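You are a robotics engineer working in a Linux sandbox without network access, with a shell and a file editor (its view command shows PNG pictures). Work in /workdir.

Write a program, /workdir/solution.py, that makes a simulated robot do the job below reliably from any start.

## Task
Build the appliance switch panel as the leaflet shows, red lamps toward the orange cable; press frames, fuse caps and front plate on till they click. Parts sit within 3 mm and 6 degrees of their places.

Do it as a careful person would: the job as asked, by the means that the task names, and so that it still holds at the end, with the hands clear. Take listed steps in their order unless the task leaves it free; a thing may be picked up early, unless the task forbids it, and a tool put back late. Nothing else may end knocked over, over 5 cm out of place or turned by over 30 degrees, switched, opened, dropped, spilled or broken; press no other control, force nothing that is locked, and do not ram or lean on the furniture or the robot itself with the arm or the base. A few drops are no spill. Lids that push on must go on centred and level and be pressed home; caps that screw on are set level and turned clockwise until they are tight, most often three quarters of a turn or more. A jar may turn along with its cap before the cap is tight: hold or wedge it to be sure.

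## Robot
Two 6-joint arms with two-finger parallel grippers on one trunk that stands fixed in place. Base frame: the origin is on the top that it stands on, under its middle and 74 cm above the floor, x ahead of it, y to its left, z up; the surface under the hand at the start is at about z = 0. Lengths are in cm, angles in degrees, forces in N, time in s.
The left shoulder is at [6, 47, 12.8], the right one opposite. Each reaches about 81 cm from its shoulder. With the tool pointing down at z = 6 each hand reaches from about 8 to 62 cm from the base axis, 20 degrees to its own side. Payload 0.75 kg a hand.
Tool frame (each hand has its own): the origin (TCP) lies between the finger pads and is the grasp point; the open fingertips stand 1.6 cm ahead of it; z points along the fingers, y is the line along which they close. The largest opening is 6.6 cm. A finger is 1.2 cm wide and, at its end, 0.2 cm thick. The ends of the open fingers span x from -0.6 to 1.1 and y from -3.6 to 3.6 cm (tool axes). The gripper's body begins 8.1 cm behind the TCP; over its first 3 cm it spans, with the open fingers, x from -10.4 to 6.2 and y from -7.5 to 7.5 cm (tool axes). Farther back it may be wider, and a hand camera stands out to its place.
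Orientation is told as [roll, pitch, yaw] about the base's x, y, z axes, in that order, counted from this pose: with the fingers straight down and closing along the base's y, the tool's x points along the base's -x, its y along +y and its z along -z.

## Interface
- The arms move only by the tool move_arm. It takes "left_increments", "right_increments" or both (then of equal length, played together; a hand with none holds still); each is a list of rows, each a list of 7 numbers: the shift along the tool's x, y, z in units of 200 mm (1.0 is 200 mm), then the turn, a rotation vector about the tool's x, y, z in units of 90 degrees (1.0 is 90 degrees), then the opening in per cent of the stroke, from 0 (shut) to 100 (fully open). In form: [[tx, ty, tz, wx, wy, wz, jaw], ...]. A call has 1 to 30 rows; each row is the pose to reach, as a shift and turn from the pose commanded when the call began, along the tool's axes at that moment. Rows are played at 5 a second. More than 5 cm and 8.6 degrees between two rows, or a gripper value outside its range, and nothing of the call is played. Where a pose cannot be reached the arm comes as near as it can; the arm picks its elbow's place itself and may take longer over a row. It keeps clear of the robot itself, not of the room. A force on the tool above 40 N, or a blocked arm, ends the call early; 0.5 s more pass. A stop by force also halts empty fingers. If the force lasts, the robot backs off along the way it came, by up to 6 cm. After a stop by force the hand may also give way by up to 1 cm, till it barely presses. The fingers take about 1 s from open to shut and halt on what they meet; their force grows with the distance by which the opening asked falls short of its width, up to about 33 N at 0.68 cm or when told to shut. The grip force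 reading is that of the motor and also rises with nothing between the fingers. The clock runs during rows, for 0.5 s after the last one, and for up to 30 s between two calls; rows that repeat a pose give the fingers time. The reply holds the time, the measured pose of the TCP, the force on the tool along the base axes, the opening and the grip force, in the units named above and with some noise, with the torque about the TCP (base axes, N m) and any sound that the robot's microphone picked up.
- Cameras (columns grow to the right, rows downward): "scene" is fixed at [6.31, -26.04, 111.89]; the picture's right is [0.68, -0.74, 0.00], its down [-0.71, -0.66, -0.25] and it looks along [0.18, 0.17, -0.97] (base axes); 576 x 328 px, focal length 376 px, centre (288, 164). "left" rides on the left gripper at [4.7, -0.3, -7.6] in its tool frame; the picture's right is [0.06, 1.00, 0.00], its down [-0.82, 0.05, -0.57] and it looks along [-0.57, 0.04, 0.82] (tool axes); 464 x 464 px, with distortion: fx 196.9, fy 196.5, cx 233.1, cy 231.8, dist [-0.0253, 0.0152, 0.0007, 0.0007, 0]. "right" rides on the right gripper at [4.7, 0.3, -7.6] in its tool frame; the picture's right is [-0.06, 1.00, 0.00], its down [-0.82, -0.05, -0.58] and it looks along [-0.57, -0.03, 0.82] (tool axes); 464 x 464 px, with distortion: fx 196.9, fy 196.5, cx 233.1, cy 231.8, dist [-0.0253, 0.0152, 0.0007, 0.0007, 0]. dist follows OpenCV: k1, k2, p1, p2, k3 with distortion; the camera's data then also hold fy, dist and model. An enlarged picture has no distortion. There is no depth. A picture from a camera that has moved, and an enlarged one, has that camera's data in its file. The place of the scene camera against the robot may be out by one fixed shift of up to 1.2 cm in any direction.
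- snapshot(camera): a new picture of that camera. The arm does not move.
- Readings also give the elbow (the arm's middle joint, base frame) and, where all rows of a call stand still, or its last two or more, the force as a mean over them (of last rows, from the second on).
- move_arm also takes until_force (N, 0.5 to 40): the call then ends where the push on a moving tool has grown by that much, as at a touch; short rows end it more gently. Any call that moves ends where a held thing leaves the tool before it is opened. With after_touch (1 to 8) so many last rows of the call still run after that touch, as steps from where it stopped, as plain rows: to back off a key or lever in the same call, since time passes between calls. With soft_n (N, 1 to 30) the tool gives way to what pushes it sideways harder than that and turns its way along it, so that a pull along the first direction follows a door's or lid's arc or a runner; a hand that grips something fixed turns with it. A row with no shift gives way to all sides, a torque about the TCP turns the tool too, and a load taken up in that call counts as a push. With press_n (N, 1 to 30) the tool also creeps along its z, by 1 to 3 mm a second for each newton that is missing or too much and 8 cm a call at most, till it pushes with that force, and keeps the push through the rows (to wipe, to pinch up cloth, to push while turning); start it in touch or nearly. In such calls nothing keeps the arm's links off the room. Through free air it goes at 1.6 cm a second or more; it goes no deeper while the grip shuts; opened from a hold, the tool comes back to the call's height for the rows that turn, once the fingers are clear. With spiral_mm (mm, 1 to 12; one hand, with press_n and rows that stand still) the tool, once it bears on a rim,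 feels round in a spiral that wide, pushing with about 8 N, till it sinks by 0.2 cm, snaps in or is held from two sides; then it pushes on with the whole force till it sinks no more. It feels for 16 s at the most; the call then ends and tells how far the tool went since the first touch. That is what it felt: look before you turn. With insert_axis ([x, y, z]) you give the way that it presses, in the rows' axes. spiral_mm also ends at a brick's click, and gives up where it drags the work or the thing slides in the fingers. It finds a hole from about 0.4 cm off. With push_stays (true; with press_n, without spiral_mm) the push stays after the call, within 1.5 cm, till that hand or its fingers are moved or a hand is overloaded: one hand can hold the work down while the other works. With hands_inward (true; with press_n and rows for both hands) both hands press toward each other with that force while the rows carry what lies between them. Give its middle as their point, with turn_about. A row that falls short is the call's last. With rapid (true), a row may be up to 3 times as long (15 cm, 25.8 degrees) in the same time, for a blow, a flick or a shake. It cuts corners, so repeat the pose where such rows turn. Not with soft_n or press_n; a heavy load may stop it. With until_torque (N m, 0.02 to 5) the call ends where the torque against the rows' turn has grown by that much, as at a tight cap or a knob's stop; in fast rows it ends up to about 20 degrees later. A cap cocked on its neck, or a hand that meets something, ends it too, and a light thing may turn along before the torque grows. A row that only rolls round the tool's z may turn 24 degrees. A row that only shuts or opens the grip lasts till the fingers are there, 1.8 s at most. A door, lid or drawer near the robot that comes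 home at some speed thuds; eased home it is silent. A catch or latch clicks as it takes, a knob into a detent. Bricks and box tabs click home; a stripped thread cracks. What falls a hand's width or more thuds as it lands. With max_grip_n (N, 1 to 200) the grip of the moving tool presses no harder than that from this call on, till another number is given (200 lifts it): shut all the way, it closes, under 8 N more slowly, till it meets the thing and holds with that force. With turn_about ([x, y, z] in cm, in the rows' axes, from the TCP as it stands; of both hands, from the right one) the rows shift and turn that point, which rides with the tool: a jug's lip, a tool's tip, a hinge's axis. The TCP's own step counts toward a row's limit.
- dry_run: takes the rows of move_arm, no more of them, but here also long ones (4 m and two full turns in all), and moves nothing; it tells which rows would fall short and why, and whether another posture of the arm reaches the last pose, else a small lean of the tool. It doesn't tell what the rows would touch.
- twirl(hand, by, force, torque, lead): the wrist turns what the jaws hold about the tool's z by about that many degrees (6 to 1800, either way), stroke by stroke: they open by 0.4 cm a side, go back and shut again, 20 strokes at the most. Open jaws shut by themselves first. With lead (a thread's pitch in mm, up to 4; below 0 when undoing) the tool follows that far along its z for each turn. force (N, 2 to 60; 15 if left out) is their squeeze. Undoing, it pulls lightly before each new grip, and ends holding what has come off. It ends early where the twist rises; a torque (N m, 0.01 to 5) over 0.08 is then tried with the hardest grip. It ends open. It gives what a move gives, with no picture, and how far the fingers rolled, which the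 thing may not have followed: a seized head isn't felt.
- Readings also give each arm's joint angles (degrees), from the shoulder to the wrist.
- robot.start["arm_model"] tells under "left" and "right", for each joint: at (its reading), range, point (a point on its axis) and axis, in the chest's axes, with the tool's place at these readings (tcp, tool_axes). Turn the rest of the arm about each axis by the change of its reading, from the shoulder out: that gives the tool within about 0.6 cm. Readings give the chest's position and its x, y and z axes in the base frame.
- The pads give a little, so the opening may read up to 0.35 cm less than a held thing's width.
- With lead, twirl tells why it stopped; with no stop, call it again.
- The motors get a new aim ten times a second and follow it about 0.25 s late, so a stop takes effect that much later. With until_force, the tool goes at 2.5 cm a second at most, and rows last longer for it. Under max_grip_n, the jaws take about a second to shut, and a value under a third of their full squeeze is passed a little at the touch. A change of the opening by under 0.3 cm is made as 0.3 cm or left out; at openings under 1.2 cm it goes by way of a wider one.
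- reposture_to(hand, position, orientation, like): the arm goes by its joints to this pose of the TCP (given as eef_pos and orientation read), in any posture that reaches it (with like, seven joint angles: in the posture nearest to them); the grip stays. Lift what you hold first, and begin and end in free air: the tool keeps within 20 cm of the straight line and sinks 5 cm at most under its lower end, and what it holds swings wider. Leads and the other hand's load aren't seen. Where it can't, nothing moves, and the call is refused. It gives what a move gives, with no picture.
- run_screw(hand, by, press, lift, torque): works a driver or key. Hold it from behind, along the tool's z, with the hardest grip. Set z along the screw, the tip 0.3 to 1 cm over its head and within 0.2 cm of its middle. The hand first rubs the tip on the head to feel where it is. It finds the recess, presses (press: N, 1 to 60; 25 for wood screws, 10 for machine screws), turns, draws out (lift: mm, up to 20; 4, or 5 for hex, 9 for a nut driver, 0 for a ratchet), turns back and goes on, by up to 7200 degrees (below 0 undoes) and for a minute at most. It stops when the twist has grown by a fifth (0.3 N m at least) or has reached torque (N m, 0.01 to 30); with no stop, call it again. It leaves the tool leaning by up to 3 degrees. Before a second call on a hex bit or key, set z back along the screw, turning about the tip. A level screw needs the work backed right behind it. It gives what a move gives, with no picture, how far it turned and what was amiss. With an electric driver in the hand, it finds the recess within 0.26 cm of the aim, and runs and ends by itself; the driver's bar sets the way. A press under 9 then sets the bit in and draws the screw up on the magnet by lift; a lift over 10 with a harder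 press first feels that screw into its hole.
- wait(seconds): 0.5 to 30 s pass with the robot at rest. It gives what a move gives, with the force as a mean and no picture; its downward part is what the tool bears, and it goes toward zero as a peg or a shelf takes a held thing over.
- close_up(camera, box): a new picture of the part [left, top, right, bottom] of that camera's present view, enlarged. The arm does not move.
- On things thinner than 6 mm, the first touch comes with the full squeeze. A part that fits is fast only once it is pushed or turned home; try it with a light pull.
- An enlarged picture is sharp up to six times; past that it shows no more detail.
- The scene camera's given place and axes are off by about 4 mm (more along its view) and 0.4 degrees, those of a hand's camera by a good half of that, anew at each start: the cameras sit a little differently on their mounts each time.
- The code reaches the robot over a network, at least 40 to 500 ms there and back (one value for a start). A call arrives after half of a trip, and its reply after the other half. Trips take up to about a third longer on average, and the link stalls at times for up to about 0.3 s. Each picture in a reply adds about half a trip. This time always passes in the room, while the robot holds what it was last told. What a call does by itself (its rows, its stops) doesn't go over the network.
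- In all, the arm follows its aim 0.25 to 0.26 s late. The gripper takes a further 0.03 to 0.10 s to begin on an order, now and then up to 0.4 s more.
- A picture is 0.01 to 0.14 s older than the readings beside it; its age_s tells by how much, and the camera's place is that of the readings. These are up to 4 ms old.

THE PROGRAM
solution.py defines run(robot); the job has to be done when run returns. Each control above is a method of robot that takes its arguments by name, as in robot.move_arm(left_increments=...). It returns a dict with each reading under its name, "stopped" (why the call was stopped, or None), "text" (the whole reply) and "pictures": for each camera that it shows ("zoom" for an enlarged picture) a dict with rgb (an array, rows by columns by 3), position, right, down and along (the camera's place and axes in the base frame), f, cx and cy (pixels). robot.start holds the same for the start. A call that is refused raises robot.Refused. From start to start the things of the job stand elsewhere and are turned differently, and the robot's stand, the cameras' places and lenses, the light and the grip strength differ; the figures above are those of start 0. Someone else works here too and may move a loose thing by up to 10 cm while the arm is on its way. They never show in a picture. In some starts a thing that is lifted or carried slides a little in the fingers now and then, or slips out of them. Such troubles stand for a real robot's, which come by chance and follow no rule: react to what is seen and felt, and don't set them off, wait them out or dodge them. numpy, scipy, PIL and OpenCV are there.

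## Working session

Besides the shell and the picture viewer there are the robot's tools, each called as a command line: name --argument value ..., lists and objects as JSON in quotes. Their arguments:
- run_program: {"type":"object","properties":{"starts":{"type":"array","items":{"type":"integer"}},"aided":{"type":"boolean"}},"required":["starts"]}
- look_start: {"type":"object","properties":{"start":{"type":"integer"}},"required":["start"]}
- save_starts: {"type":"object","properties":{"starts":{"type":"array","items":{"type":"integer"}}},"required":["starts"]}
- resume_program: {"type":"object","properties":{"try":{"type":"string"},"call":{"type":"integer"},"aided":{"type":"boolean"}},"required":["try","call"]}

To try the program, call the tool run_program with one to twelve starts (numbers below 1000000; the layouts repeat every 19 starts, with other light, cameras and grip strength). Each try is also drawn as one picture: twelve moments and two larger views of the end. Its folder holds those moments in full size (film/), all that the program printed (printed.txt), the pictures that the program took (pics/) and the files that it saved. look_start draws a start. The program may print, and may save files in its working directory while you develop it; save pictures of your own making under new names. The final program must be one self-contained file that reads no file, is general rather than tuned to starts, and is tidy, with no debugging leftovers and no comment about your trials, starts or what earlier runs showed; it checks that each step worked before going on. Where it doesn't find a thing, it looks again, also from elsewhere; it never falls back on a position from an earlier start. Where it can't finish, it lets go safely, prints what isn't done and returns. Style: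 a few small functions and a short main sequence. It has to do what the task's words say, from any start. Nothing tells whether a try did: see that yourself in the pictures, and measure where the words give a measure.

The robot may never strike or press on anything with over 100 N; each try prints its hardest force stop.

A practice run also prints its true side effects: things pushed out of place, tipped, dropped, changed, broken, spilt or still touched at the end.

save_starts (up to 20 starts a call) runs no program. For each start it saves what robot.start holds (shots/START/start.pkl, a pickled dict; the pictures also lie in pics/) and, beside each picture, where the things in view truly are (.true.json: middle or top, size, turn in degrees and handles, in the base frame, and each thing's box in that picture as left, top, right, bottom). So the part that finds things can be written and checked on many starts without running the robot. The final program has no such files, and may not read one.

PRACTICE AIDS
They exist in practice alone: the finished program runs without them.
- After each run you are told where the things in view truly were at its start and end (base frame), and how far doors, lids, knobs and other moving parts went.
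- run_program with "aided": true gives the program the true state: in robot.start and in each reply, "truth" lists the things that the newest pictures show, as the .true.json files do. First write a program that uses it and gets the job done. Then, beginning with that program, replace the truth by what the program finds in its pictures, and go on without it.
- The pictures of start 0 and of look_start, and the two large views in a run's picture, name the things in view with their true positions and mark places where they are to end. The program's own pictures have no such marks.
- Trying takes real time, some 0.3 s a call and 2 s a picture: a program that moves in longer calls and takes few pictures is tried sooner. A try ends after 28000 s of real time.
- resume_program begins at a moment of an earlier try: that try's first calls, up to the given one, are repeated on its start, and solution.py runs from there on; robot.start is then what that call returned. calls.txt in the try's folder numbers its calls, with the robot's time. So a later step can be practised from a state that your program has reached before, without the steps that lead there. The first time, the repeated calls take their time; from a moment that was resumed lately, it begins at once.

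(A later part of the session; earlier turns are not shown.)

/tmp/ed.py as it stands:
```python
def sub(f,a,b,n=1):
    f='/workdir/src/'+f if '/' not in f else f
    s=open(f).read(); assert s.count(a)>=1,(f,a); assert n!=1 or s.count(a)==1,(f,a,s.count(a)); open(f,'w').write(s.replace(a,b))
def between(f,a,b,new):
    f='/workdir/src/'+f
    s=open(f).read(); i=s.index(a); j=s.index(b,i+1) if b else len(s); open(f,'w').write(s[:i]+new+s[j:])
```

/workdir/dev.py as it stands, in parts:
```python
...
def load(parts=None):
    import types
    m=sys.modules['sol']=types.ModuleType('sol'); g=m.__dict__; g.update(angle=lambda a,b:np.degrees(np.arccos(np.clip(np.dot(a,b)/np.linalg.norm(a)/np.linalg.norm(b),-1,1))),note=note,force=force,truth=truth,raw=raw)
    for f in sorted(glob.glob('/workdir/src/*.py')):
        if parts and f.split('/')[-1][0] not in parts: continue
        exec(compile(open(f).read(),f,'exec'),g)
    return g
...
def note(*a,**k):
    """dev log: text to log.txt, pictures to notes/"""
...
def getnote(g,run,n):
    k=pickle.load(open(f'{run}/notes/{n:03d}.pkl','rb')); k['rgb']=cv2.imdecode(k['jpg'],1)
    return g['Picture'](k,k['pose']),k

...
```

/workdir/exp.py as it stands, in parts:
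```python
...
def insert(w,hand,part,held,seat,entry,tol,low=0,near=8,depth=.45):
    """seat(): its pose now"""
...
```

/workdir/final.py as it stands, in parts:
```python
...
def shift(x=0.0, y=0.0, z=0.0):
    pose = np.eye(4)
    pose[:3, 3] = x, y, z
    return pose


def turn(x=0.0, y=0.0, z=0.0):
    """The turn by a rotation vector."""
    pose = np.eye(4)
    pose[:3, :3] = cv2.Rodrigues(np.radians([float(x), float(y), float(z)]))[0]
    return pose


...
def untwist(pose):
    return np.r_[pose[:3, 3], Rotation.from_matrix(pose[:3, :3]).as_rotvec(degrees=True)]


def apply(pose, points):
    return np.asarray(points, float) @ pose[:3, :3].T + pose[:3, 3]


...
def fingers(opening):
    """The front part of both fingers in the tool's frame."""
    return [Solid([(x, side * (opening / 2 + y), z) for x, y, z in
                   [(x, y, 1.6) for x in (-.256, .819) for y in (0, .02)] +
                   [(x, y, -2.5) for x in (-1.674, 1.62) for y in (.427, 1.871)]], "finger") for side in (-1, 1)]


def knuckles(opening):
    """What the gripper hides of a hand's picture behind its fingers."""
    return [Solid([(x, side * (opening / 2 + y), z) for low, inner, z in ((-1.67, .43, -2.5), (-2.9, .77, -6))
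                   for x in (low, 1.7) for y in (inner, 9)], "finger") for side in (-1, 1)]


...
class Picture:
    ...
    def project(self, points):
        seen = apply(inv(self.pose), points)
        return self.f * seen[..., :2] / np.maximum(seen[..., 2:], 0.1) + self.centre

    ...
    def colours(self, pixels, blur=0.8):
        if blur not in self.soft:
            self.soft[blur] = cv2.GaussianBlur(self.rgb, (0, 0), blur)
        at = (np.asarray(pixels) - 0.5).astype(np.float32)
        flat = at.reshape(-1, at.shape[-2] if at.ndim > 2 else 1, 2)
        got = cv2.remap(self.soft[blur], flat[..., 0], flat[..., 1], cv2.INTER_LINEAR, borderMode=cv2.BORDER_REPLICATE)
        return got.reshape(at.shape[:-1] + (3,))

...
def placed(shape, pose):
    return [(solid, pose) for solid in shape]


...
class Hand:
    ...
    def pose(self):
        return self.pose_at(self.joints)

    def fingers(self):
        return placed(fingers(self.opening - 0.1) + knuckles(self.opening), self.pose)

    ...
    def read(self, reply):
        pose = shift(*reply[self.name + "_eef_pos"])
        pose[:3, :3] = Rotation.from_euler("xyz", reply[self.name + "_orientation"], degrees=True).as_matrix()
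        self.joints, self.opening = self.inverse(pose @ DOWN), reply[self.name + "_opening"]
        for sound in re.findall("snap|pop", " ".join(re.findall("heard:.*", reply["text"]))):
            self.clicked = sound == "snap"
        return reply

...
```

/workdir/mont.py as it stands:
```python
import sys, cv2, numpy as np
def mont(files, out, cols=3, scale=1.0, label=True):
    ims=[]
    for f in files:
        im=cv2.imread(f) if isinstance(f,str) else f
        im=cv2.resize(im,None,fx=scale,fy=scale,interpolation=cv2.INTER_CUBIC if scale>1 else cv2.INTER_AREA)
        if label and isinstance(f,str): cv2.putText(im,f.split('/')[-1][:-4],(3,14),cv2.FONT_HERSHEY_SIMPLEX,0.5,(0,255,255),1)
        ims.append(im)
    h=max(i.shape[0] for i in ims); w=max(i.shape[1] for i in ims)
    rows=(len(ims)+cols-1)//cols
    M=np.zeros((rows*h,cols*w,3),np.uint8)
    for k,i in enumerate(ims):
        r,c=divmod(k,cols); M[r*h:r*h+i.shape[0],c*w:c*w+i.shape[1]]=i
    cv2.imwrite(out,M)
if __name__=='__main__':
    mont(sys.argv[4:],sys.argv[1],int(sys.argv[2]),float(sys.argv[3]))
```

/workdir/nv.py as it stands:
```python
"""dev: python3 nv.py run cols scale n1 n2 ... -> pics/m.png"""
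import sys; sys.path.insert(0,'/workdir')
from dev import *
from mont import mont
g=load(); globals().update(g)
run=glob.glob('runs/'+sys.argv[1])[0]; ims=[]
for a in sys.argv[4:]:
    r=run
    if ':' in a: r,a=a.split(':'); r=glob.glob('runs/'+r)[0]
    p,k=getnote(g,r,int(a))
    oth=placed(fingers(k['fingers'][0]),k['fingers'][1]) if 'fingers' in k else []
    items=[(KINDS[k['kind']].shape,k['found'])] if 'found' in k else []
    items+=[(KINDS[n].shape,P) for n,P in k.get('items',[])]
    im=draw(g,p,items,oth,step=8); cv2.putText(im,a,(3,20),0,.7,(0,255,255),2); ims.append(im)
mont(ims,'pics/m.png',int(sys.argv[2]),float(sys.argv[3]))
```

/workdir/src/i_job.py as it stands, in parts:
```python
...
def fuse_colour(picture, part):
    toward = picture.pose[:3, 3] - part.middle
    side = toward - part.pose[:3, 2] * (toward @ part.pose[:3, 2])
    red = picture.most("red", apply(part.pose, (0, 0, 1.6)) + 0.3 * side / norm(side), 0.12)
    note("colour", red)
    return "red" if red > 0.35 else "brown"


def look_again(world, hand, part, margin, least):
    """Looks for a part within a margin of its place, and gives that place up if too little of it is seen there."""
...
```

```bash
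cd /workdir && python3 - <<'E'
exec(open('/tmp/ed.py').read())
between('i_job.py','def fuse_colour(','def look_again(','''def fuse_colour(picture, part):
    """Red or brown, by the hue of the fuse's body on the side toward the camera."""
    toward = apply(inv(part.pose), picture.pose[:3, 3])[:2]
    spots = [(*0.3 * toward / norm(toward), z) for z in np.linspace(1.4, 1.85, 7)]
    red, green, _ = np.median(picture.colours(picture.project(apply(part.pose, spots)), 2.0), 0) + 0.03
    note("colour", red / green)
    return "red" if red > 2.6 * green else "brown"


''')
E
grep -A12 "^PLAN green" runs/043_start80/log.txt | cut -c1-150 | head -16; echo; awk '/^PLAN green/{p=1} /^PLAN black/{p=0} p' runs/043_start86/log.txt | cut -c1-170
```

```text
PLAN green switch at x 3, y 1.27 in the box [16.66 11.48  1.56] left -90 3.95 0.0 4.61 False [13.   16.    1.08]
recognise green switch [16.52 11.46  1.31] 86 -66 0.63 0.63 #57
recognise green switch [16.53 11.46  1.31] 86 -66 0.59 0.59 #58
shut 3.88 [ 0.01  0.05 -0.13]
held 0.34 [-0.02  0.01 -0.   -0.2  -0.   -0.04] 0.34 [-0.02  0.01 -0.   -0.2  -0.   -0.04]  #59
held 0.37 [ 0.    0.   -0.   -0.11 -0.01 -0.09] 0.37 [ 0.    0.   -0.   -0.11 -0.01 -0.09]  #60
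held 0.24 [ 0.    0.    0.04 -0.06  0.02 -0.06] 0.45 [ -0.96  -0.03   0.4   -0.15 -32.16   0.19] LOOSE #61
PLAN green switch at x 3, y 1.27 in the box [14.59 16.92  1.21] left 42 3.17 0.0 6.31 False [13. 20.  0.]
recognise green switch [13.92 16.81  1.33] 86 117 0.43 0.43 #62
MISHAP it is not where it was seen
scan [14.59 16.92  2.  ] #63
recognise green switch [14.1  16.79  1.77] 86 117 0.65 0.65 #64
PLAN green switch at x 3, y 1.27 in the box [14.1  16.79  1.77] left 42 3.17 -1 6.27 False [13. 20.  0.]
recognise green switch [13.94 16.82  1.29] 86 117 0.47 0.47 #65
recognise green switch [13.93 16.79  1.34] 86 117 0.38 0.38 #66
PLAN green switch at x 3, y 1.27 in the box [13.49 17.71  1.29] left 42 3.17 0.0 6.3 False [13. 20.  0.]

PLAN green switch at x 3, y 1.27 in the box [20.99 20.21  3.2 ] left 24 3.17 0.0 3.48 True [ 3.    1.27 -1.55]
recognise green switch [21.34 20.39  3.25] 0 173 0.82 0.82 #68
recognise green switch [21.37 20.37  3.25] 0 173 0.80 0.80 #69
shut 3.09 [ 0.06 -0.    0.02]
held 0.67 [ 0.04 -0.02  0.    0.54  0.04 -0.43] 0.67 [ 0.04 -0.02  0.    0.54  0.04 -0.43]  #70
held 0.66 [ 0.    0.    0.03  0.15  0.01 -0.01] 0.66 [ 0.    0.    0.03  0.15  0.01 -0.01]  #71
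held 0.71 [-0.    0.   -0.01  0.03  0.04  0.03] 0.71 [-0.    0.   -0.01  0.03  0.04  0.03]  #72
panel [np.float64(0.54), np.float64(0.54)] 1329 [ 0.04 -0.01 -0.02 -0.01  0.04  0.08] #73
over [-0.06 -0.    2.36  0.07 -0.18 -0.16] [ 1.2 -1.2 -3.4]
peck [-0.    0.02  1.94] [-1.1  2.2  1.9]
  [218] move_arm spiral 346.8 | the left tool went since the first touch: [-0.29, 0.37, -0.13]
felt [-0.2   0.31  0.36] [-2.3  3.9  1.9]
panel [np.float64(0.5), np.float64(0.5)] 1260 [-0.17  0.13  0.01  0.07 -0.03  0.63] #74
held 0.29 [-0.    0.07 -0.69 -0.36 -0.04  0.09] 0.29 [-0.    0.07 -0.69 -0.36 -0.04  0.09]  #75
seen [-0.1   0.16  1.03 -0.77  0.11 -0.27]
held 0.48 [ 0.01 -0.01  0.13  0.01 -0.1   0.01] 0.48 [ 0.01 -0.01  0.13  0.01 -0.1   0.01]  #76
panel [np.float64(0.56), np.float64(0.57)] 1329 [-0.15  0.21 -0.06  0.05  0.11 -0.12] #77
over [ 0.01 -0.01  2.5  -0.1   0.02 -0.02] [ 2.2 -0.2  3.9]
peck [ 0.01 -0.03  1.98] [-0.1  1.7  4.4]
  [228] move_arm spiral 373.3 | the left tool went since the first touch: [-0.06, -0.1, -0.07]
felt [-0.05 -0.18  0.91] [ 3.  -6.1  9. ]
panel [np.float64(0.39), np.float64(0.52)] 1224 [ 0.05 -0.25  0.05 -0.05 -0.06  0.61] #78
held 0.43 [ 0.01 -0.02  0.3   0.06 -0.08 -0.02] 0.43 [ 0.01 -0.02  0.3   0.06 -0.08 -0.02]  #79
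seen [-0.06  0.03  0.56 -0.95  0.31 -0.29]
held 0.47 [-0.01  0.01 -0.12  0.12 -0.05 -0.02] 0.47 [-0.01  0.01 -0.12  0.12 -0.05 -0.02]  #80
panel [np.float64(0.29), np.float64(0.6)] 1369 [-0.18  0.4  -0.09  0.07  0.15  0.09] #81
over [-0.07  0.04  2.58  0.16  0.28 -0.03] [-1.2  3.4 -0.4]
peck [-0.05 -0.01  1.61] [ 0.7 -0.8  2. ]
down [-0.02 -0.1   0.74] [-0.1  1.6 15.9]
  [240] move_arm spiral 400.5 | the left tool went since the first touch: [0.04, -0.03, 0.0]
felt [ 0.01 -0.09  0.73] [-2.   4.1  9.2]
panel [np.float64(0.53), np.float64(0.53)] 1222 [-0.   -0.09  0.08 -0.04 -0.09 -0.19] #82
held 0.44 [-0.01  0.01 -0.12  0.06 -0.05  0.19] 0.44 [-0.01  0.01 -0.12  0.06 -0.05  0.19]  #83
seen [ 0.    0.03  0.78  0.04  0.25 -0.08]
MISHAP it does not go in
held 0.41 [ 0.   -0.01  0.08  0.03 -0.1   0.06] 0.41 [ 0.   -0.01  0.08  0.03 -0.1   0.06]  #84
PLAN green switch at x 3, y 1.27 in the box [21.37 20.37  3.25] left -24 3.17 0.0 3.66 True [ 3.    1.27 -1.55]
recognise green switch [21.2  20.49  3.24] 0 172 0.80 0.80 #85
recognise green switch [21.21 20.5   3.22] 0 172 0.75 0.75 #86
shut 3.08 [-0.02 -0.01 -0.16]
held 0.55 [-0.05 -0.   -0.    0.3   0.12 -0.55] 0.55 [-0.05 -0.   -0.    0.3   0.12 -0.55]  #87
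held 0.6 [ 0.   -0.    0.   -0.02  0.16 -0.06] 0.6 [ 0.   -0.    0.   -0.02  0.16 -0.06]  #88
held 0.41 [-0.   -0.01 -0.    0.18  0.01  0.16] 0.41 [-0.   -0.01 -0.    0.18  0.01  0.16]  #89
panel [np.float64(0.53), np.float64(0.52)] 1087 [ 0.   -0.04 -0.01  0.01  0.14 -0.05] #90
over [ 0.06  0.02  2.54 -0.1   0.19  0.1 ] [ 1.6 -2.8 -1.8]
peck [ 0.23 -0.27  2.21] [-5.6  8.9  3.6]
  [276] move_arm spiral 467.7 | the left tool went since the first touch: [-0.28, 0.34, -2.18] / stopped in row 5 (left hand): it sank and bears again, or is held from tw
felt [-0.03 -0.08  0.03] [-2.4  2.8 -1.6]
panel [np.float64(0.54), np.float64(0.53)] 1241 [-0.    0.01  0.02 -0.13  0.05  0.12] #91
held 0.2 [ 0.   -0.04 -0.24 -0.04  0.01  0.04] 0.41 [ -1.06   0.07   0.37   0.06 -45.56   0.09] LOOSE #92
seen [ -0.    -3.04   0.52 -46.23   0.82  -0.86]
held 0.24 [ 0.   -0.05  0.81  0.13 -0.   -0.12] 0.51 [ 0.43 -0.06 -0.98 -0.06 46.8   0.09] LOOSE #93
panel [np.float64(0.59), np.float64(0.59)] 1109 [-0.    0.02 -0.15  0.11 -0.01  0.22] #94
over [-0.01  0.03  2.46 -0.31 -0.27  0.  ] [ 3.6 -4.1 -2.1]
peck [-0.04 -0.    1.83] [-1.9  3.5  1. ]
down [-0.04 -0.05  0.1 ] [ 0.9 -0.7  8.7]
seen [-0.04 -0.05  0.1  -0.17  0.08 -0.16]
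panel [np.float64(0.61), np.float64(0.61)] 1403 [-0.01 -0.    0.16 -0.   -0.08 -0.14] #95
seated green switch 0.72 [-0.04  0.03 -0.02 -0.88  0.02 -0.09] 0.7 [-0.04  0.14 -0.02  0.58  0.06 -0.16]  #96
   truth [36.18 -7.03  7.09] []
saved s4 at call 295 t 487.1 cpu 55
```

```bash
cd /workdir && python3 nv.py 043_start86 5 0.55 72 75 76 79 80 83 89 92 93 96 && cp pics/m.png pics/m1.png && python3 nv.py 043_start80 5 0.55 58 59 60 61 62 && cp pics/m.png pics/m2.png; awk '/^PLAN fuse module at x -3, y 3.81/{p=1} /^PLAN fuse module at x -3, y 1.27/{p=0} p' runs/043_start90/log.txt | cut -c1-170 | head -40
```

```text
PLAN fuse module at x -3, y 3.81 in the box [ 34.47 -14.12   3.32] right 12 3.17 0.0 1.49 True [-3.    3.81 -1.55]
recognise fuse module [ 34.42 -13.98   3.3 ] 0 4 0.80 0.80 #89
recognise fuse module [ 34.42 -13.95   3.3 ] 0 4 0.64 0.64 #90
shut 3.08 [-0.02 -0.08 -0.14]
held 0.33 [-0.   -0.02  0.    0.12 -0.    0.04] 0.33 [-0.   -0.02  0.    0.12 -0.    0.04]  #91
held 0.56 [-0.    0.01  0.11 -0.29  0.05 -0.03] 0.56 [-0.    0.01  0.11 -0.29  0.05 -0.03]  #92
held 0.24 [ 0.    0.04  0.7  -0.41 -0.01 -0.06] 0.24 [ 0.    0.04  0.7  -0.41 -0.01 -0.06]  #93
panel [np.float64(0.57), np.float64(0.57)] 1089 [-0.05 -0.03  0.03  0.1   0.05  0.07] #94
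over [ 0.11 -0.05  2.4   0.09  0.14  0.37] [ 4.3  5.9 -0.7]
peck [0.07 0.03 1.94] [-1.3 -2.9  4.3]
  [292] move_arm spiral 438.5 | the right tool went since the first touch: [0.0, -0.4, -0.8] / stopped in row 5 (right hand): it sank and bears again, or is held from two
felt [ 0.07 -0.31  1.14] [-1.  -0.5  0. ]
panel [np.float64(0.21), np.float64(0.56)] 1294 [-0.05  0.7   0.01  0.05  0.03 -1.28] #95
held 0.28 [-0.    0.01 -0.91 -0.01 -0.05  0.2 ] 0.53 [-0.02 -0.03 -0.31 -0.26 22.02 -0.03] LOOSE #96
seen [ -0.02  -0.18   1.66 -21.69   0.16   0.86]
held 0.52 [ 0.   -0.03  0.   -0.11 -0.01 -0.03] 0.52 [ 0.   -0.03  0.   -0.11 -0.01 -0.03]  #97
panel [np.float64(0.61), np.float64(0.62)] 1192 [-0.   -0.02  0.02 -0.12 -0.09 -0.02] #98
over [ 0.52  1.09  2.05 -6.93  3.05 -0.26] [-1.2 -3.5 10.7]
peck [-0.02 -0.01  1.98] [-2.4 -1.8 25.4]
  [308] move_arm spiral 471.9 | right hand out of reach, approached as far as the arm can: row 5 (row 5: the arm is stretched; short by 0.0 cm and 0.0 degrees) / the righ
felt [-0.03 -0.26  1.95] [ 0.2 -1.1  9.4]
panel [np.float64(0.51), np.float64(0.51)] 1189 [ 0.01  0.04  0.05  0.26 -0.06 -0.17] #99
held 0.21 [-0.   -0.05 -0.39 -0.03  0.01  0.28] 0.46 [  0.25  -0.07  -0.48   0.16 -24.76  -0.91] LOOSE #100
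seen [ 0.15  1.39  2.47 17.27  3.01  0.18]
held 0.48 [ 0.    0.01 -0.    0.13  0.01 -0.05] 0.48 [ 0.    0.01 -0.    0.13  0.01 -0.05]  #101
panel [np.float64(0.49), np.float64(0.48)] 1217 [-0.04  0.03 -0.02 -0.01  0.01  0.05] #102
over [ 0.14  0.16  2.27  0.32 -0.27 -0.08] [-3.5 -7.1  0.2]
peck [ 0.01 -0.03  2.04] [-1.7 -2.9  5.7]
  [324] move_arm spiral 493.8 | the right tool went since the first touch: [-0.01, 0.21, -1.87] / stopped in row 5 (right hand): it sank and bears again, or is held from 
felt [0.02 0.21 0.18] [-1.8 -3.7 -2.1]
panel [np.float64(0.54), np.float64(0.55)] 911 [ 0.06  0.01 -0.04 -0.13  0.07 -0.8 ] #103
held 0.15 [-0.   -0.03 -0.31  0.02  0.    0.23] 0.15 [-0.   -0.03 -0.31  0.02  0.    0.23]  #104
seen [ 0.12 -0.16  0.53 -0.52  0.24  0.98]
MISHAP it does not go in
held 0.14 [-0.   -0.05 -0.28 -0.04  0.01  0.13] 0.14 [-0.   -0.05 -0.28 -0.04  0.01  0.13]  #105
PLAN fuse module at x -3, y 3.81 in the box [ 34.42 -13.95   3.3 ] right 12 3.17 0.0 1.69 True [-3.    3.81 -1.55]
recognise fuse module [ 34.27 -13.95   3.25] 0 4 0.85 0.85 #106
recognise fuse module [ 34.22 -13.91   3.23] 0 4 0.77 0.77 #107
shut 3.08 [-0.09 -0.    0.12]
held 0.5 [-0.01 -0.01  0.    0.07 -0.05 -0.07] 0.5 [-0.01 -0.01  0.    0.07 -0.05 -0.07]  #108
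```

View /workdir/pics/m1.png

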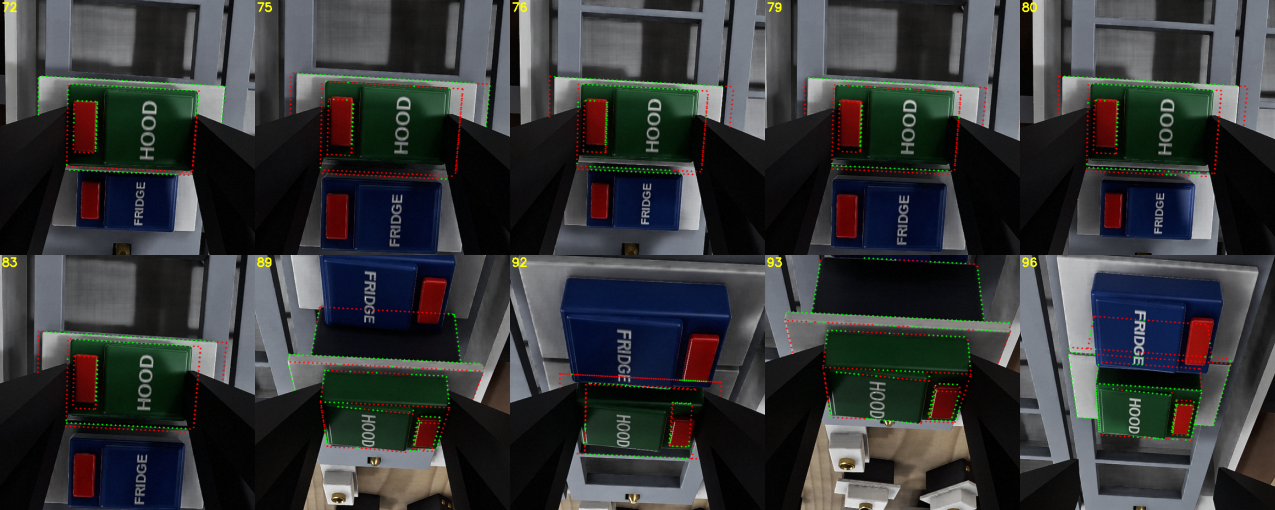

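View /workdir/pics/m2.png

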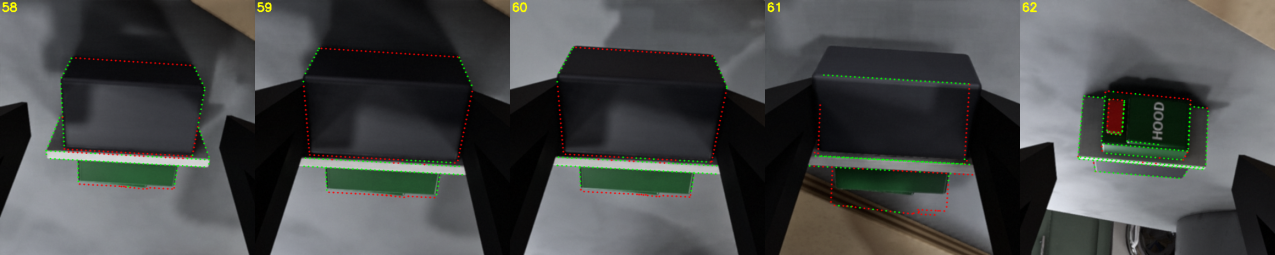

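```bash
cd /workdir && python3 nv.py 043_start90 5 0.55 91 92 93 94 96 97 100 101 104 105; cat held.py | head -30; cat nv.py
```

```text
"""dev: refit the in-hand pictures with the present Load.measure; compare with where the part went in"""
import sys; sys.path.insert(0,'/workdir')
from dev import *
import re
g=load(); globals().update({k:v for k,v in g.items() if k[0]!='_'}); cv2.setNumThreads(1)
out=[]; g['note']=lambda *a,**k: out.append(a)
def seqs(pat,kinds):
    for run in sorted(glob.glob('runs/'+pat)):
        cur=None
        for l in open(run+'/log.txt'):
            if l.startswith('PLAN'):
                if cur and cur['n']: yield cur
                cur=dict(run=run,n=[],end=None,first=None,plan=l) if any(k+' at' in l for k in kinds) else None
            if not cur: continue
            if l.startswith('held') and cur['end'] is None: cur['n'].append(int(l.split('#')[1]))
            if l.startswith(('down','felt')): cur['end']=np.array([float(x) for x in l.split('[')[1].split(']')[0].split()]); cur['first']=l[:4]
        if cur and cur['n']: yield cur
class FH:
    def look(s,point,radius):
        x,y,z=apply(inv(s.p.pose),point); half=np.clip(FOCAL*radius*norm([x,y,z])/z**2,39,230); f=FOCAL*232/half
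        k=f/s.p.f
        if k>.97: return s.p
        return Picture(dict(rgb=(255*cv2.resize(s.p.rgb,None,fx=k,fy=k,interpolation=cv2.INTER_AREA)).astype(np.uint8),f=s.p.f*k,cx=s.p.centre[0]*k,cy=s.p.centre[1]*k),s.p.pose)
    def fingers(s): return placed(fingers(s.opening-.1)+knuckles(s.opening),s.pose)
def replay(c):
    h=FH(); L=Load.__new__(Load); L.hand=h; rows=[]
    for i,n in enumerate(c['n']):
        h.p,k=getnote(g,c['run'],n); h.opening,h.pose=k['fingers']
        if i==0: L.pose=inv(h.pose)@k['before']; P0=L.pose
        L.part=Part(KINDS[k['kind']],None); out.clear()
"""dev: python3 nv.py run cols scale n1 n2 ... -> pics/m.png"""
import sys; sys.path.insert(0,'/workdir')
from dev import *
from mont import mont
g=load(); globals().update(g)
run=glob.glob('runs/'+sys.argv[1])[0]; ims=[]
for a in sys.argv[4:]:
    r=run
    if ':' in a: r,a=a.split(':'); r=glob.glob('runs/'+r)[0]
    p,k=getnote(g,r,int(a))
    oth=placed(fingers(k['fingers'][0]),k['fingers'][1]) if 'fingers' in k else []
    items=[(KINDS[k['kind']].shape,k['found'])] if 'found' in k else []
    items+=[(KINDS[n].shape,P) for n,P in k.get('items',[])]
    im=draw(g,p,items,oth,step=8); cv2.putText(im,a,(3,20),0,.7,(0,255,255),2); ims.append(im)
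mont(ims,'pics/m.png',int(sys.argv[2]),float(sys.argv[3]))
```

View /workdir/pics/m.png

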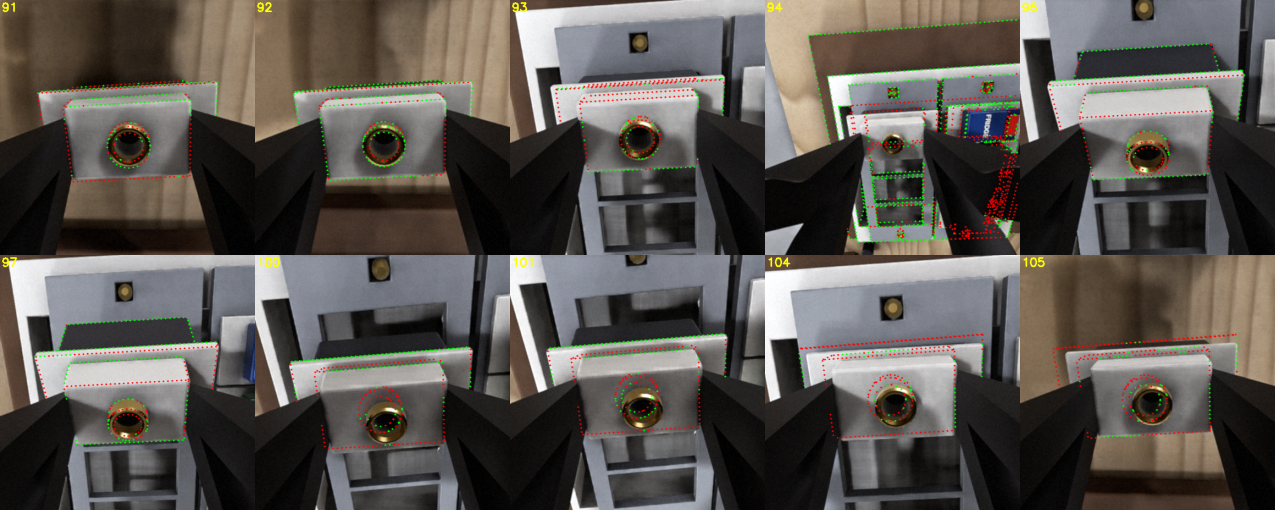

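```bash
cd /workdir && cat > hyp.py <<'E'
"""dev: candidate fits for in-hand pictures, with perturbed priors"""
import sys,os; sys.path.insert(0,'/workdir')
os.environ['OMP_NUM_THREADS']='1'; os.environ['OPENBLAS_NUM_THREADS']='1'
from dev import *
g=load(); globals().update({k:v for k,v in g.items() if k[0]!='_'}); cv2.setNumThreads(1)
import re
def cases(pats):
    out=[]
    for run in sorted(sum((glob.glob('runs/'+p) for p in pats),[])):
        if not os.path.exists(run+'/log.txt'): continue
        L=open(run+'/log.txt').read().split('\n'); first=None
        for i,l in enumerate(L):
            if l.startswith('PLAN'): mod=' switch at' in l or 'module at' in l; first=None; chain=[]
            if l.startswith('held') and mod:
                n=int(l.split('#')[1])
                if first is None: first=n; continue
                pan=None
                for m in (L[i+1],L[i-1]):
                    if m.startswith('panel'): pan=int(m.split('#')[1])
                out.append((run,n,first,pan,L[i-1].startswith('panel') and L[i-2].startswith('felt')))
    return out
def setup(c):
    run,n,first,pan,inseat=c
    pic,k=getnote(g,run,n); _,k0=getnote(g,run,first)
    op,hp=k['fingers']; fing=placed(fingers(op-.1)+knuckles(op),hp)
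    scene=[]
    if pan is not None:
        kp=pickle.load(open(f'{run}/notes/{pan:03d}.pkl','rb'))
        scene=[it for name,P in kp['items'] for it in placed(KINDS[name].shape,P)]
    start=hp@inv(k0['fingers'][1])@k0['found']
    pads=hp@shift(*TIP)@turn(y=np.degrees(np.arctan2(-hp[2,0],-hp[2,2])))
    return pic,KINDS[k['kind']],pads,start,k['before'],k['found'],fing,scene
if __name__=='__main__':
    C=cases(['030_*','033_*','035_*','043_*']); print(len(C),sum(c[4] for c in C))
    for c in C:
        pic,kind,pads,start,before,found,fing,scene=setup(c)
        d=untwist(inv(pads)@found@inv(start)@pads)
        if abs(d[2])>0.3 or abs(d[4])>3: print(c[0][5:],c[1],kind.name,'in seat' if c[4] else '',d)
E
python3 hyp.py
```

```text
795 77
030_start46 89 black switch  [ 0.03  0.   -0.17  0.68 -3.18 -0.27]
030_start48 73 green switch  [-0.01  0.01  0.82  0.05 -4.74 -0.1 ]
030_start51 97 fuse module  [ 0.02  0.1  -0.42  0.98 -1.29 -0.52]
030_start52 55 blue switch  [ 0.   -0.    0.51  0.05  0.85  0.14]
030_start52 57 blue switch  [-0.    0.    0.5   0.15  0.96  0.18]
030_start52 81 black switch  [ 0.03 -0.04  0.51  0.75 -1.09  0.03]
030_start52 85 black switch  [ 0.04 -0.06  0.74  1.35 -0.85 -0.11]
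030_start52 87 black switch  [ 0.03 -0.05  0.73  1.41 -0.93 -0.06]
030_start52 94 black switch  [ 0.01  0.04 -0.32 -0.2  -2.   -0.01]
030_start53 71 green switch  [ 0.    0.    0.52  0.13  0.67 -0.1 ]
030_start53 73 green switch  [-0.03  0.01  0.58 -0.34 -1.05 -0.39]
030_start53 80 black switch  [-0.11  0.05  0.26 -0.18  8.64 -0.07]
030_start53 81 black switch  [-0.1   0.06  0.27 -0.16  8.58 -0.1 ]
030_start54 66 green switch  [-0.01 -0.03  0.37  1.08 -1.08 -0.03]
030_start54 68 green switch  [ 0.04 -0.03  0.35  1.58  1.47  0.04]
030_start54 81 black switch  [ 0.   -0.01  0.41  0.25  0.33 -0.35]
030_start54 83 black switch  [ 0.01 -0.06  1.38  0.3   0.11 -0.47]
030_start54 119 fuse module  [-0.   -0.01  0.5   0.09  0.95  0.09]
030_start54 121 fuse module  [-0.02 -0.01  0.51  0.14  0.85  0.03]
030_start56 75 green switch  [ 0.15  0.    0.25 -0.08  6.56  0.3 ]
030_start56 103 fuse module  [-0.   -0.02  0.52 -0.12  2.53 -0.11]
030_start56 104 fuse module  [ 0.   -0.03  0.51 -0.22  2.62 -0.12]
030_start58 69 green switch  [-0.01 -0.02  0.62  0.36  2.5   0.19]
033_start58 114 fuse module  [ 0.01 -0.02  0.32  0.09  0.14  0.08]
033_start59 59 blue switch  [ 0.    0.01  0.38  0.2   0.08 -0.2 ]
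033_start61 90 green switch in seat [ 0.    0.02 -0.31  0.09 -0.16 -0.19]
043_start80 61 green switch  [ -0.95  -0.03   0.4   -0.23 -32.17   0.07]
043_start86 64 blue switch  [-0.01 -0.01  0.36  0.61 -0.07 -0.1 ]
043_start86 75 green switch in seat [-0.    0.07 -0.67 -0.17  0.    0.12]
043_start86 76 green switch  [ 0.02  0.06 -0.54 -0.17 -0.1   0.13]
043_start86 80 green switch  [ 0.02  0.05 -0.37  0.02 -0.23  0.09]
043_start86 83 green switch in seat [ 0.01  0.06 -0.49  0.07 -0.28  0.27]
043_start86 84 green switch  [ 0.01  0.05 -0.41  0.11 -0.37  0.34]
043_start86 92 green switch in seat [ -1.06   0.07   0.37   0.16 -45.39   0.26]
043_start89 101 fuse module  [-0.    0.    0.64 -0.75  0.08  0.27]
043_start89 104 fuse module in seat [ 0.01 -0.03  0.57 -0.4   0.06  0.31]
043_start90 93 fuse module  [-0.    0.06  0.81 -0.7   0.03 -0.1 ]
043_start90 96 fuse module in seat [ 0.29  0.04  0.44 -0.97 22.05  0.01]
043_start90 97 fuse module  [ 0.29  0.01  0.44 -1.07 22.04 -0.04]
043_start90 104 fuse module in seat [ 0.2  -0.08 -0.34 -0.86 -2.7  -0.98]
043_start90 105 fuse module  [ 0.2  -0.13 -0.62 -0.89 -2.69 -0.86]
043_start91 81 black switch  [-0.    0.03  0.43 -0.45  0.02 -0.13]
```

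```bash
cd /workdir && ls && wc -l src/*.py && cat resume.txt; ls hook.py 2>/dev/null; cat src/i_job.py
```

```text
__pycache__
build.py
chain.py
dev.py
dims.py
drift.py
exp.py
fake.py
final.py
flow.py
harness.py
held.py
hyp.py
mg.py
mont.py
nv.py
old
pics
pk.py
pm.py
pr.py
rb.py
resume.txt
runs
shots
slides.py
sm.sh
solution.py
src
start0
stiff.py
truth.pkl
truth_all.txt
   94 src/a_geom.py
   58 src/b_models.py
  205 src/c_vision.py
  227 src/d_arm.py
  153 src/e_spot.py
  231 src/f_world.py
   68 src/g_grips.py
  104 src/h_plan.py
  307 src/i_job.py
   28 src/j_main.py
 1475 total
# ---------------------------------------------------------------- handling the parts

class Load:
    """A part between the fingers, its pose in the tool's frame, and where it was taken from."""

    def __init__(self, hand, part, grip):
        x, _, z = apply(inv(hand.pose) @ part.pose @ grip.pose, TIP) - TIP
        self.hand, self.part, self.grip, self.pose = hand, part, grip, shift(x, 0, z) @ inv(grip.pose)
        self.origin, self.origin_kind = part.pose, part.kind
        self.measure(fresh=True)
        part.kind = KINDS[part.kind.family]

    def measure(self, fresh=False):
        """Sees where the part is in the fingers. One picture cannot tell how far off a small part is, so its height
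        is trusted while it still stands where it was gripped, and later it is taken to slide down or to swing."""
        hand, kind, pose = self.hand, self.part.kind, self.hand.pose @ self.pose
        picture = hand.look(apply(pose, kind.middle), max(1.1 * kind.radius + 0.4, 2.5))
        pads = hand.pose @ shift(*TIP) @ turn(y=np.degrees(np.arctan2(-hand.pose[2, 0], -hand.pose[2, 2])))
        shape, small, thin = moved(kind.shape, inv(pads) @ pose), kind.period == 1, kind.family == "fuse"

        def fitted(play, swing, reach, starts=(0,)):
            return max((Fit([picture], shape, pads @ turn(y=start), hand.fingers(), (*play, .4, swing, .4), reach,
                            3 if thin else 5) for start in starts), key=lambda fit: fit.share)

        if fresh:
            fit = fitted((.05, .05, .005), 0.3, 0) if thin else fitted((.15, .05, .005), 0.1, 0.3)
        elif thin:
            fit = fitted((.005, .05, .15), 5, 0.4, (0, -8, 8))
        else:
            fit = fitted((.005, .05, .3), 1 if kind.large else 0.1, 0.8)
        firm = fit
        if kind.large or not fresh:
            starts = (0,) if fit.share > (0.5 if thin else 0.33) else (0, -15, 15, -30, 30, -45, 45)
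            loose = fitted((.005, .05, .3) if small else (.6, .1, .6), 8, 0.8, starts)
            plain = kind.large or thin or abs(untwist(inv(pads) @ loose.pose)[4]) > 7
            fit = loose if plain and loose.share > fit.share + (0.25 if kind.name == "cap" else 0.15) else fit
        self.pose = inv(hand.pose) @ fit.pose @ inv(pads) @ pose
        note("held", round(firm.share, 2), untwist(inv(pads) @ firm.pose), round(fit.share, 2), untwist(inv(pads) @ fit.pose), "LOOSE" * (fit is not firm), picture=picture, found=hand.pose @ self.pose, kind=kind.name, fingers=(hand.opening, hand.pose), before=pose)

    def tool_for(self, pose, height=0.0):
        return shift(z=height) @ pose @ inv(self.pose)

    def above(self, pose):
        return (self.hand.pose @ self.pose)[2, 3] - pose[2, 3]


def fuse_colour(picture, part):
    """Red or brown, by the hue of the fuse's body on the side toward the camera."""
    toward = apply(inv(part.pose), picture.pose[:3, 3])[:2]
    spots = [(*0.3 * toward / norm(toward), z) for z in np.linspace(1.4, 1.85, 7)]
    red, green, _ = np.median(picture.colours(picture.project(apply(part.pose, spots)), 2.0), 0) + 0.03
    note("colour", red / green)
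    return "red" if red > 2.6 * green else "brown"


def look_again(world, hand, part, margin, least):
    """Looks for a part within a margin of its place, and gives that place up if too little of it is seen there."""
    pose, quality, picture = world.recognise(hand, part.kind, part.pose, [part], margin)
    if quality < least:
        world.lose(part, part.middle)
        raise Mishap("it is not where it was seen")
    return pose, quality, picture


def approach(world, hand, part, grip, seat):
    """Puts the open fingers round a part, looking twice on the way; says whether the plan for it still holds."""
    hand.jaw = grip.opening
    hand.travel(grip.round(part, 5))
    pose, _, picture = look_again(world, hand, part, 1.0, 0.45)
    change, part.pose = untwist(inv(part.pose) @ pose), pose
    if seat.colour:
        part.colour = fuse_colour(picture, part)
    if norm(change[:3]) > 1.5 or norm(change[3:]) > 12 or not seat.fits(part):
        return False
    hand.settle(grip.round(part, 1.6), within=0.2)
    pose, quality, _ = look_again(world, hand, part, 0.3, 0.1)
    if quality > 0.5:
        change, part.pose = untwist(inv(part.pose) @ pose), pose
        if norm(change[:3]) > 0.6:
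            raise Mishap("it has moved")
    hand.settle(grip.round(part))
    if norm(hand.miss(grip.round(part))) > 0.5:
        note("miss", hand.miss(grip.round(part)))
        raise Mishap("the fingers do not get round it")
    return True


def nudge(hand, part, grip):
    """Draws a part from aside to the middle of the fingers, and leaves it there to be gripped straight."""
    hand.set_jaw(0)
    hand.set_jaw(grip.width + 1.4)
    part.pose = grip.round(part) @ inv(grip.pose)
    hand.rise(4)


def lift(hand, part, grip):
    hand.set_jaw(0)
    note("shut", hand.opening, hand.miss(part.pose @ grip.pose))
    if abs(hand.opening - grip.width + 0.1) > 0.35:
        hand.set_jaw(grip.opening)
        raise Mishap("the fingers did not close on it")
    hand.load = Load(hand, part, grip)
    hand.rise(3)
    hand.load.measure()


def let_go(hand, play):
    load, hand.load = hand.load, None
    load.part.pose = hand.pose @ load.pose
    hand.set_jaw(load.grip.width + play)
    hand.rise(4)


def set_down(hand, pose):
    load = hand.load
    hand.travel(load.tool_for(pose, 2.5))
    load.measure()
    hand.settle(load.tool_for(pose, 1.5), load.pose[:3, 3], 0.15)
    hand.follow(hand.line(load.tool_for(pose, -0.15)))
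    let_go(hand, 1.2)
    load.part.pose = pose


def aim_at(world, hand, target, height, within):
    """Brings the held part to a height over its seat, after a new look at both."""
    load = hand.load
    load.measure()
    world.track_box(hand)
    if not world.box_seen:
        raise Mishap("the box is not where it was")
    pose = world.box.pose @ target
    hand.settle(load.tool_for(pose, height), load.pose[:3, 3], within, 6)
    note("over", untwist(inv(pose) @ hand.pose @ load.pose), force(hand))
    return pose


def enter(world, hand, seat, target):
    """Lowers the held part into its seat, feeling for the way in if it catches. As that may swing a fuse in the
    fingers, a fuse is first lifted and aimed anew a few times."""
    load, thin = hand.load, seat.kind.name == "fuse"
    for feel in [False] * 4 * thin + [True] * 3:
        pose, foot = aim_at(world, hand, target, seat.entry + 0.3, 0.06 if thin else 0.08), load.pose[:3, 3]
        hand.follow([hand.trim(load.tool_for(pose, seat.entry - 0.6), foot, FINE_JOINTS)])
        note("peck", hand.miss(load.tool_for(pose), foot), force(hand))
        if load.above(pose) < seat.entry - 0.3:
            hand.follow(hand.line(load.tool_for(pose, seat.drop - 0.15)))
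            note("down", hand.miss(load.tool_for(pose), foot), force(hand))
        caught = feel and load.above(pose) > seat.drop + 0.33
        if caught:
            hand.feel_in(0.25 if thin else 0.4)
            note("felt", hand.miss(load.tool_for(pose), foot), force(hand))
            world.track_box(hand)
        if caught or seat.kind.period == 1:
            load.measure()
        off = untwist(inv(world.box.pose @ target) @ hand.pose @ load.pose)
        note("seen", off)
        if hand.clicked or (off[2] < seat.drop + (0.6 if thin else 0.4) and norm(off[:2]) < 0.45 and
                            norm(off[3:5]) < 12):
            return
        hand.rise(seat.entry + 1.2 - load.above(pose))
        hand.renew_aim()
    raise Mishap("it does not go in")


def cover(world, hand, seat, target):
    """Lowers the plate over the caps, as far as the fingers in its windows allow."""
    aim_at(world, hand, target, seat.entry + 0.3, 0.08)
    pose, load = aim_at(world, hand, target, seat.drop + 0.3, 0.06), hand.load
    hand.settle(load.tool_for(pose, seat.drop), load.pose[:3, 3], 0.06)
    note("cover", untwist(inv(pose) @ hand.pose @ load.pose), force(hand))


def locate(world, hand, part, target):
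    """Looks for a part at its seat and round it; returns how well it was seen and how far it is from the seat."""
    world.track_box(hand, [part])
    pose, others = world.box.pose @ target, world.scene([part]) + hand.fingers()
    picture = hand.look(apply(pose, part.kind.middle), 1.1 * part.kind.radius + 0.8)
    home, away = (Fit([picture], part.kind.shape, pose, others, spread, reach)
                  for spread, reach in (((.1, .1, .1, 1.5, 1.5, 1.5), 0.2), ((.6, .6, .8, 6, 6, 6), 1.5)))
    fit = away if away.share > home.share + 0.08 else home
    part.pose = fit.pose
    note("seated", part.kind.name, home.share, untwist(inv(pose) @ home.pose), away.share, untwist(inv(pose) @ away.pose), "AWAY" * (fit is away), picture=picture, found=fit.pose, kind=part.kind.name, fingers=(hand.opening, hand.pose))
    note("   truth", apply(pose, part.kind.middle), truth(hand, apply(pose, part.kind.middle), 2))
    off = untwist(inv(pose) @ fit.pose)
    return fit.share, norm(off[:2]) < 0.35 and off[2] < 0.5 and norm(off[3:5]) < 6


def lies_in(world, hand, part, target):
    """Whether a part lies in its seat; where the first look leaves doubt, it is looked at from elsewhere."""
    share, near = locate(world, hand, part, target)
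    for yaw in (0, -60 * hand.side):
        if near and share > (0.25 if part.kind.name == "frame" else 0.45):
            return True
        hand.travel(hand.viewpoint(part.middle, 20, yaw, 20))
        share, near = locate(world, hand, part, target)
    if share < 0.4:
        world.lose(part, part.middle)
    return near and share >= 0.4


def press_home(hand, seat, pose, grip):
    """Presses on the middle of a part with the lowest corner of the fingertips."""
    tilt = grip.tilt or -6
    corner = np.array([0.819 if tilt < 0 else -0.256, 0, 1.6])
    tool = pose @ shift(z=seat.kind.corners[:, 2].max()) @ turn(z=grip.yaw) @ turn(y=tilt) @ DOWN @ shift(*-corner)
    hand.set_jaw(seat.spread)
    if norm(hand.miss(tool, corner)[:2]) > 2.5:
        hand.travel(shift(z=3) @ tool)
    hand.settle(shift(z=0.6) @ tool, corner)
    hand.follow([hand.trim(tool, corner, FINE_JOINTS)])
    note("touch", hand.miss(tool, corner), force(hand))
    hand.press(corner)
    note("click", hand.clicked, hand.miss(tool, corner))
    hand.rise(4)


def install(world, hand, seat, target):
    """Carries the held part to its seat, puts it in, and presses it home if it has to click."""
    part, grip, hand.clicked = hand.load.part, hand.load.grip, False
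    hand.travel(hand.load.tool_for(world.box.pose @ target, seat.entry + 1.2))
    (cover if seat.drop > 1 else enter)(world, hand, seat, target)
    let_go(hand, 0.3 if seat.drop > 1 else 0.7)
    hand.renew_aim()
    for _ in range(4):
        if seat.spread is not None and hand.clicked:
            world.track_box(hand, [part])
            break
        if not lies_in(world, hand, part, target):
            raise Mishap("it does not lie in its seat")
        if seat.spread is None:
            break
        press_home(hand, seat, world.box.pose @ target, grip)
    else:
        raise Mishap("it does not click")
    part.pose, part.seated = world.box.pose @ target, True


def free_hand(world):
    """Lifts the busy hand clear after a mishap and puts back what it still holds."""
    hand, load = world.busy, world.busy.load
    if load and hand.empty():
        hand.load = None
        world.lose(load.part, hand.pose[:3, 3])
    hand.rise(3)
    hand.renew_aim()
    if hand.load:
        set_down(hand, load.origin)
        load.part.kind = load.origin_kind


def choose(world, seat):
    """The nearest part for a seat that a hand can take, and the move to make with it."""
    for sure in (None, 0.52, 0.45):
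        if sure:
            world.failures.clear()
            world.survey(sure)
        for part in sorted(filter(seat.fits, world.parts), key=lambda part: norm(part.middle - world.box.middle)):
            if move := Planner(world, part).best(seat):
                return part, move
    raise Stuck("no part for it could be found and reached")


def carry(world, seat):
    """Makes one move with a part for a seat; says whether the seat is filled by it."""
    part, move = choose(world, seat)
    hand = world.use(move.hand)
    note("PLAN", seat.name, part.middle, move.hand.name, move.grip.tilt, move.grip.width, move.grip.aside, move.cost, move.final, move.target[:3, 3])
    world.failures.append((part.kind, part.middle, hand, move.grip))
    ready = approach(world, hand, part, move.grip, seat)
    if ready and move.grip.aside:
        nudge(hand, part, move.grip)
    elif ready:
        lift(hand, part, move.grip)
        if move.final:
            install(world, hand, seat, move.target)
        else:
            set_down(hand, move.target)
    world.failures.pop()
    return part.seated


def fill(world, seat):
    """Brings a fitting part to a seat, and starts afresh after each mishap."""
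    troubled = False
    for _ in range(14):
        try:
            if troubled:
                free_hand(world)
                if not world.box_seen:
                    world.find_box()
                world.survey()
                troubled = False
            if carry(world, seat):
                return
        except Mishap as mishap:
            note("MISHAP", mishap)
            troubled = True
    raise Stuck("it failed too often")


SWITCHES, FUSES = ("blue", "green", "black", "yellow"), ("brown", "red", "brown", "red")
LEAFLET = ([Seat("frame", (x, 0, 0), 0.92, spread=4.7) for x in (3, -3)] +
           [Seat(colour + " switch", (3, y, -1.55), 2.15) for colour, y in zip(SWITCHES, SLOTS)] +
           [Seat("fuse module", (-3, y, -1.55), 2.15) for y in SLOTS] +
           [Seat("fuse", (-3, y, 0.9), 1.63, 0.2, colour=colour) for colour, y in zip(FUSES, SLOTS)] +
           [Seat("cap", (-3, y, 2.08), 1.35, spread=0) for y in SLOTS] +
           [Seat("plate", (0, 0, 0), 2.8, 1.5, spread=0)])
```

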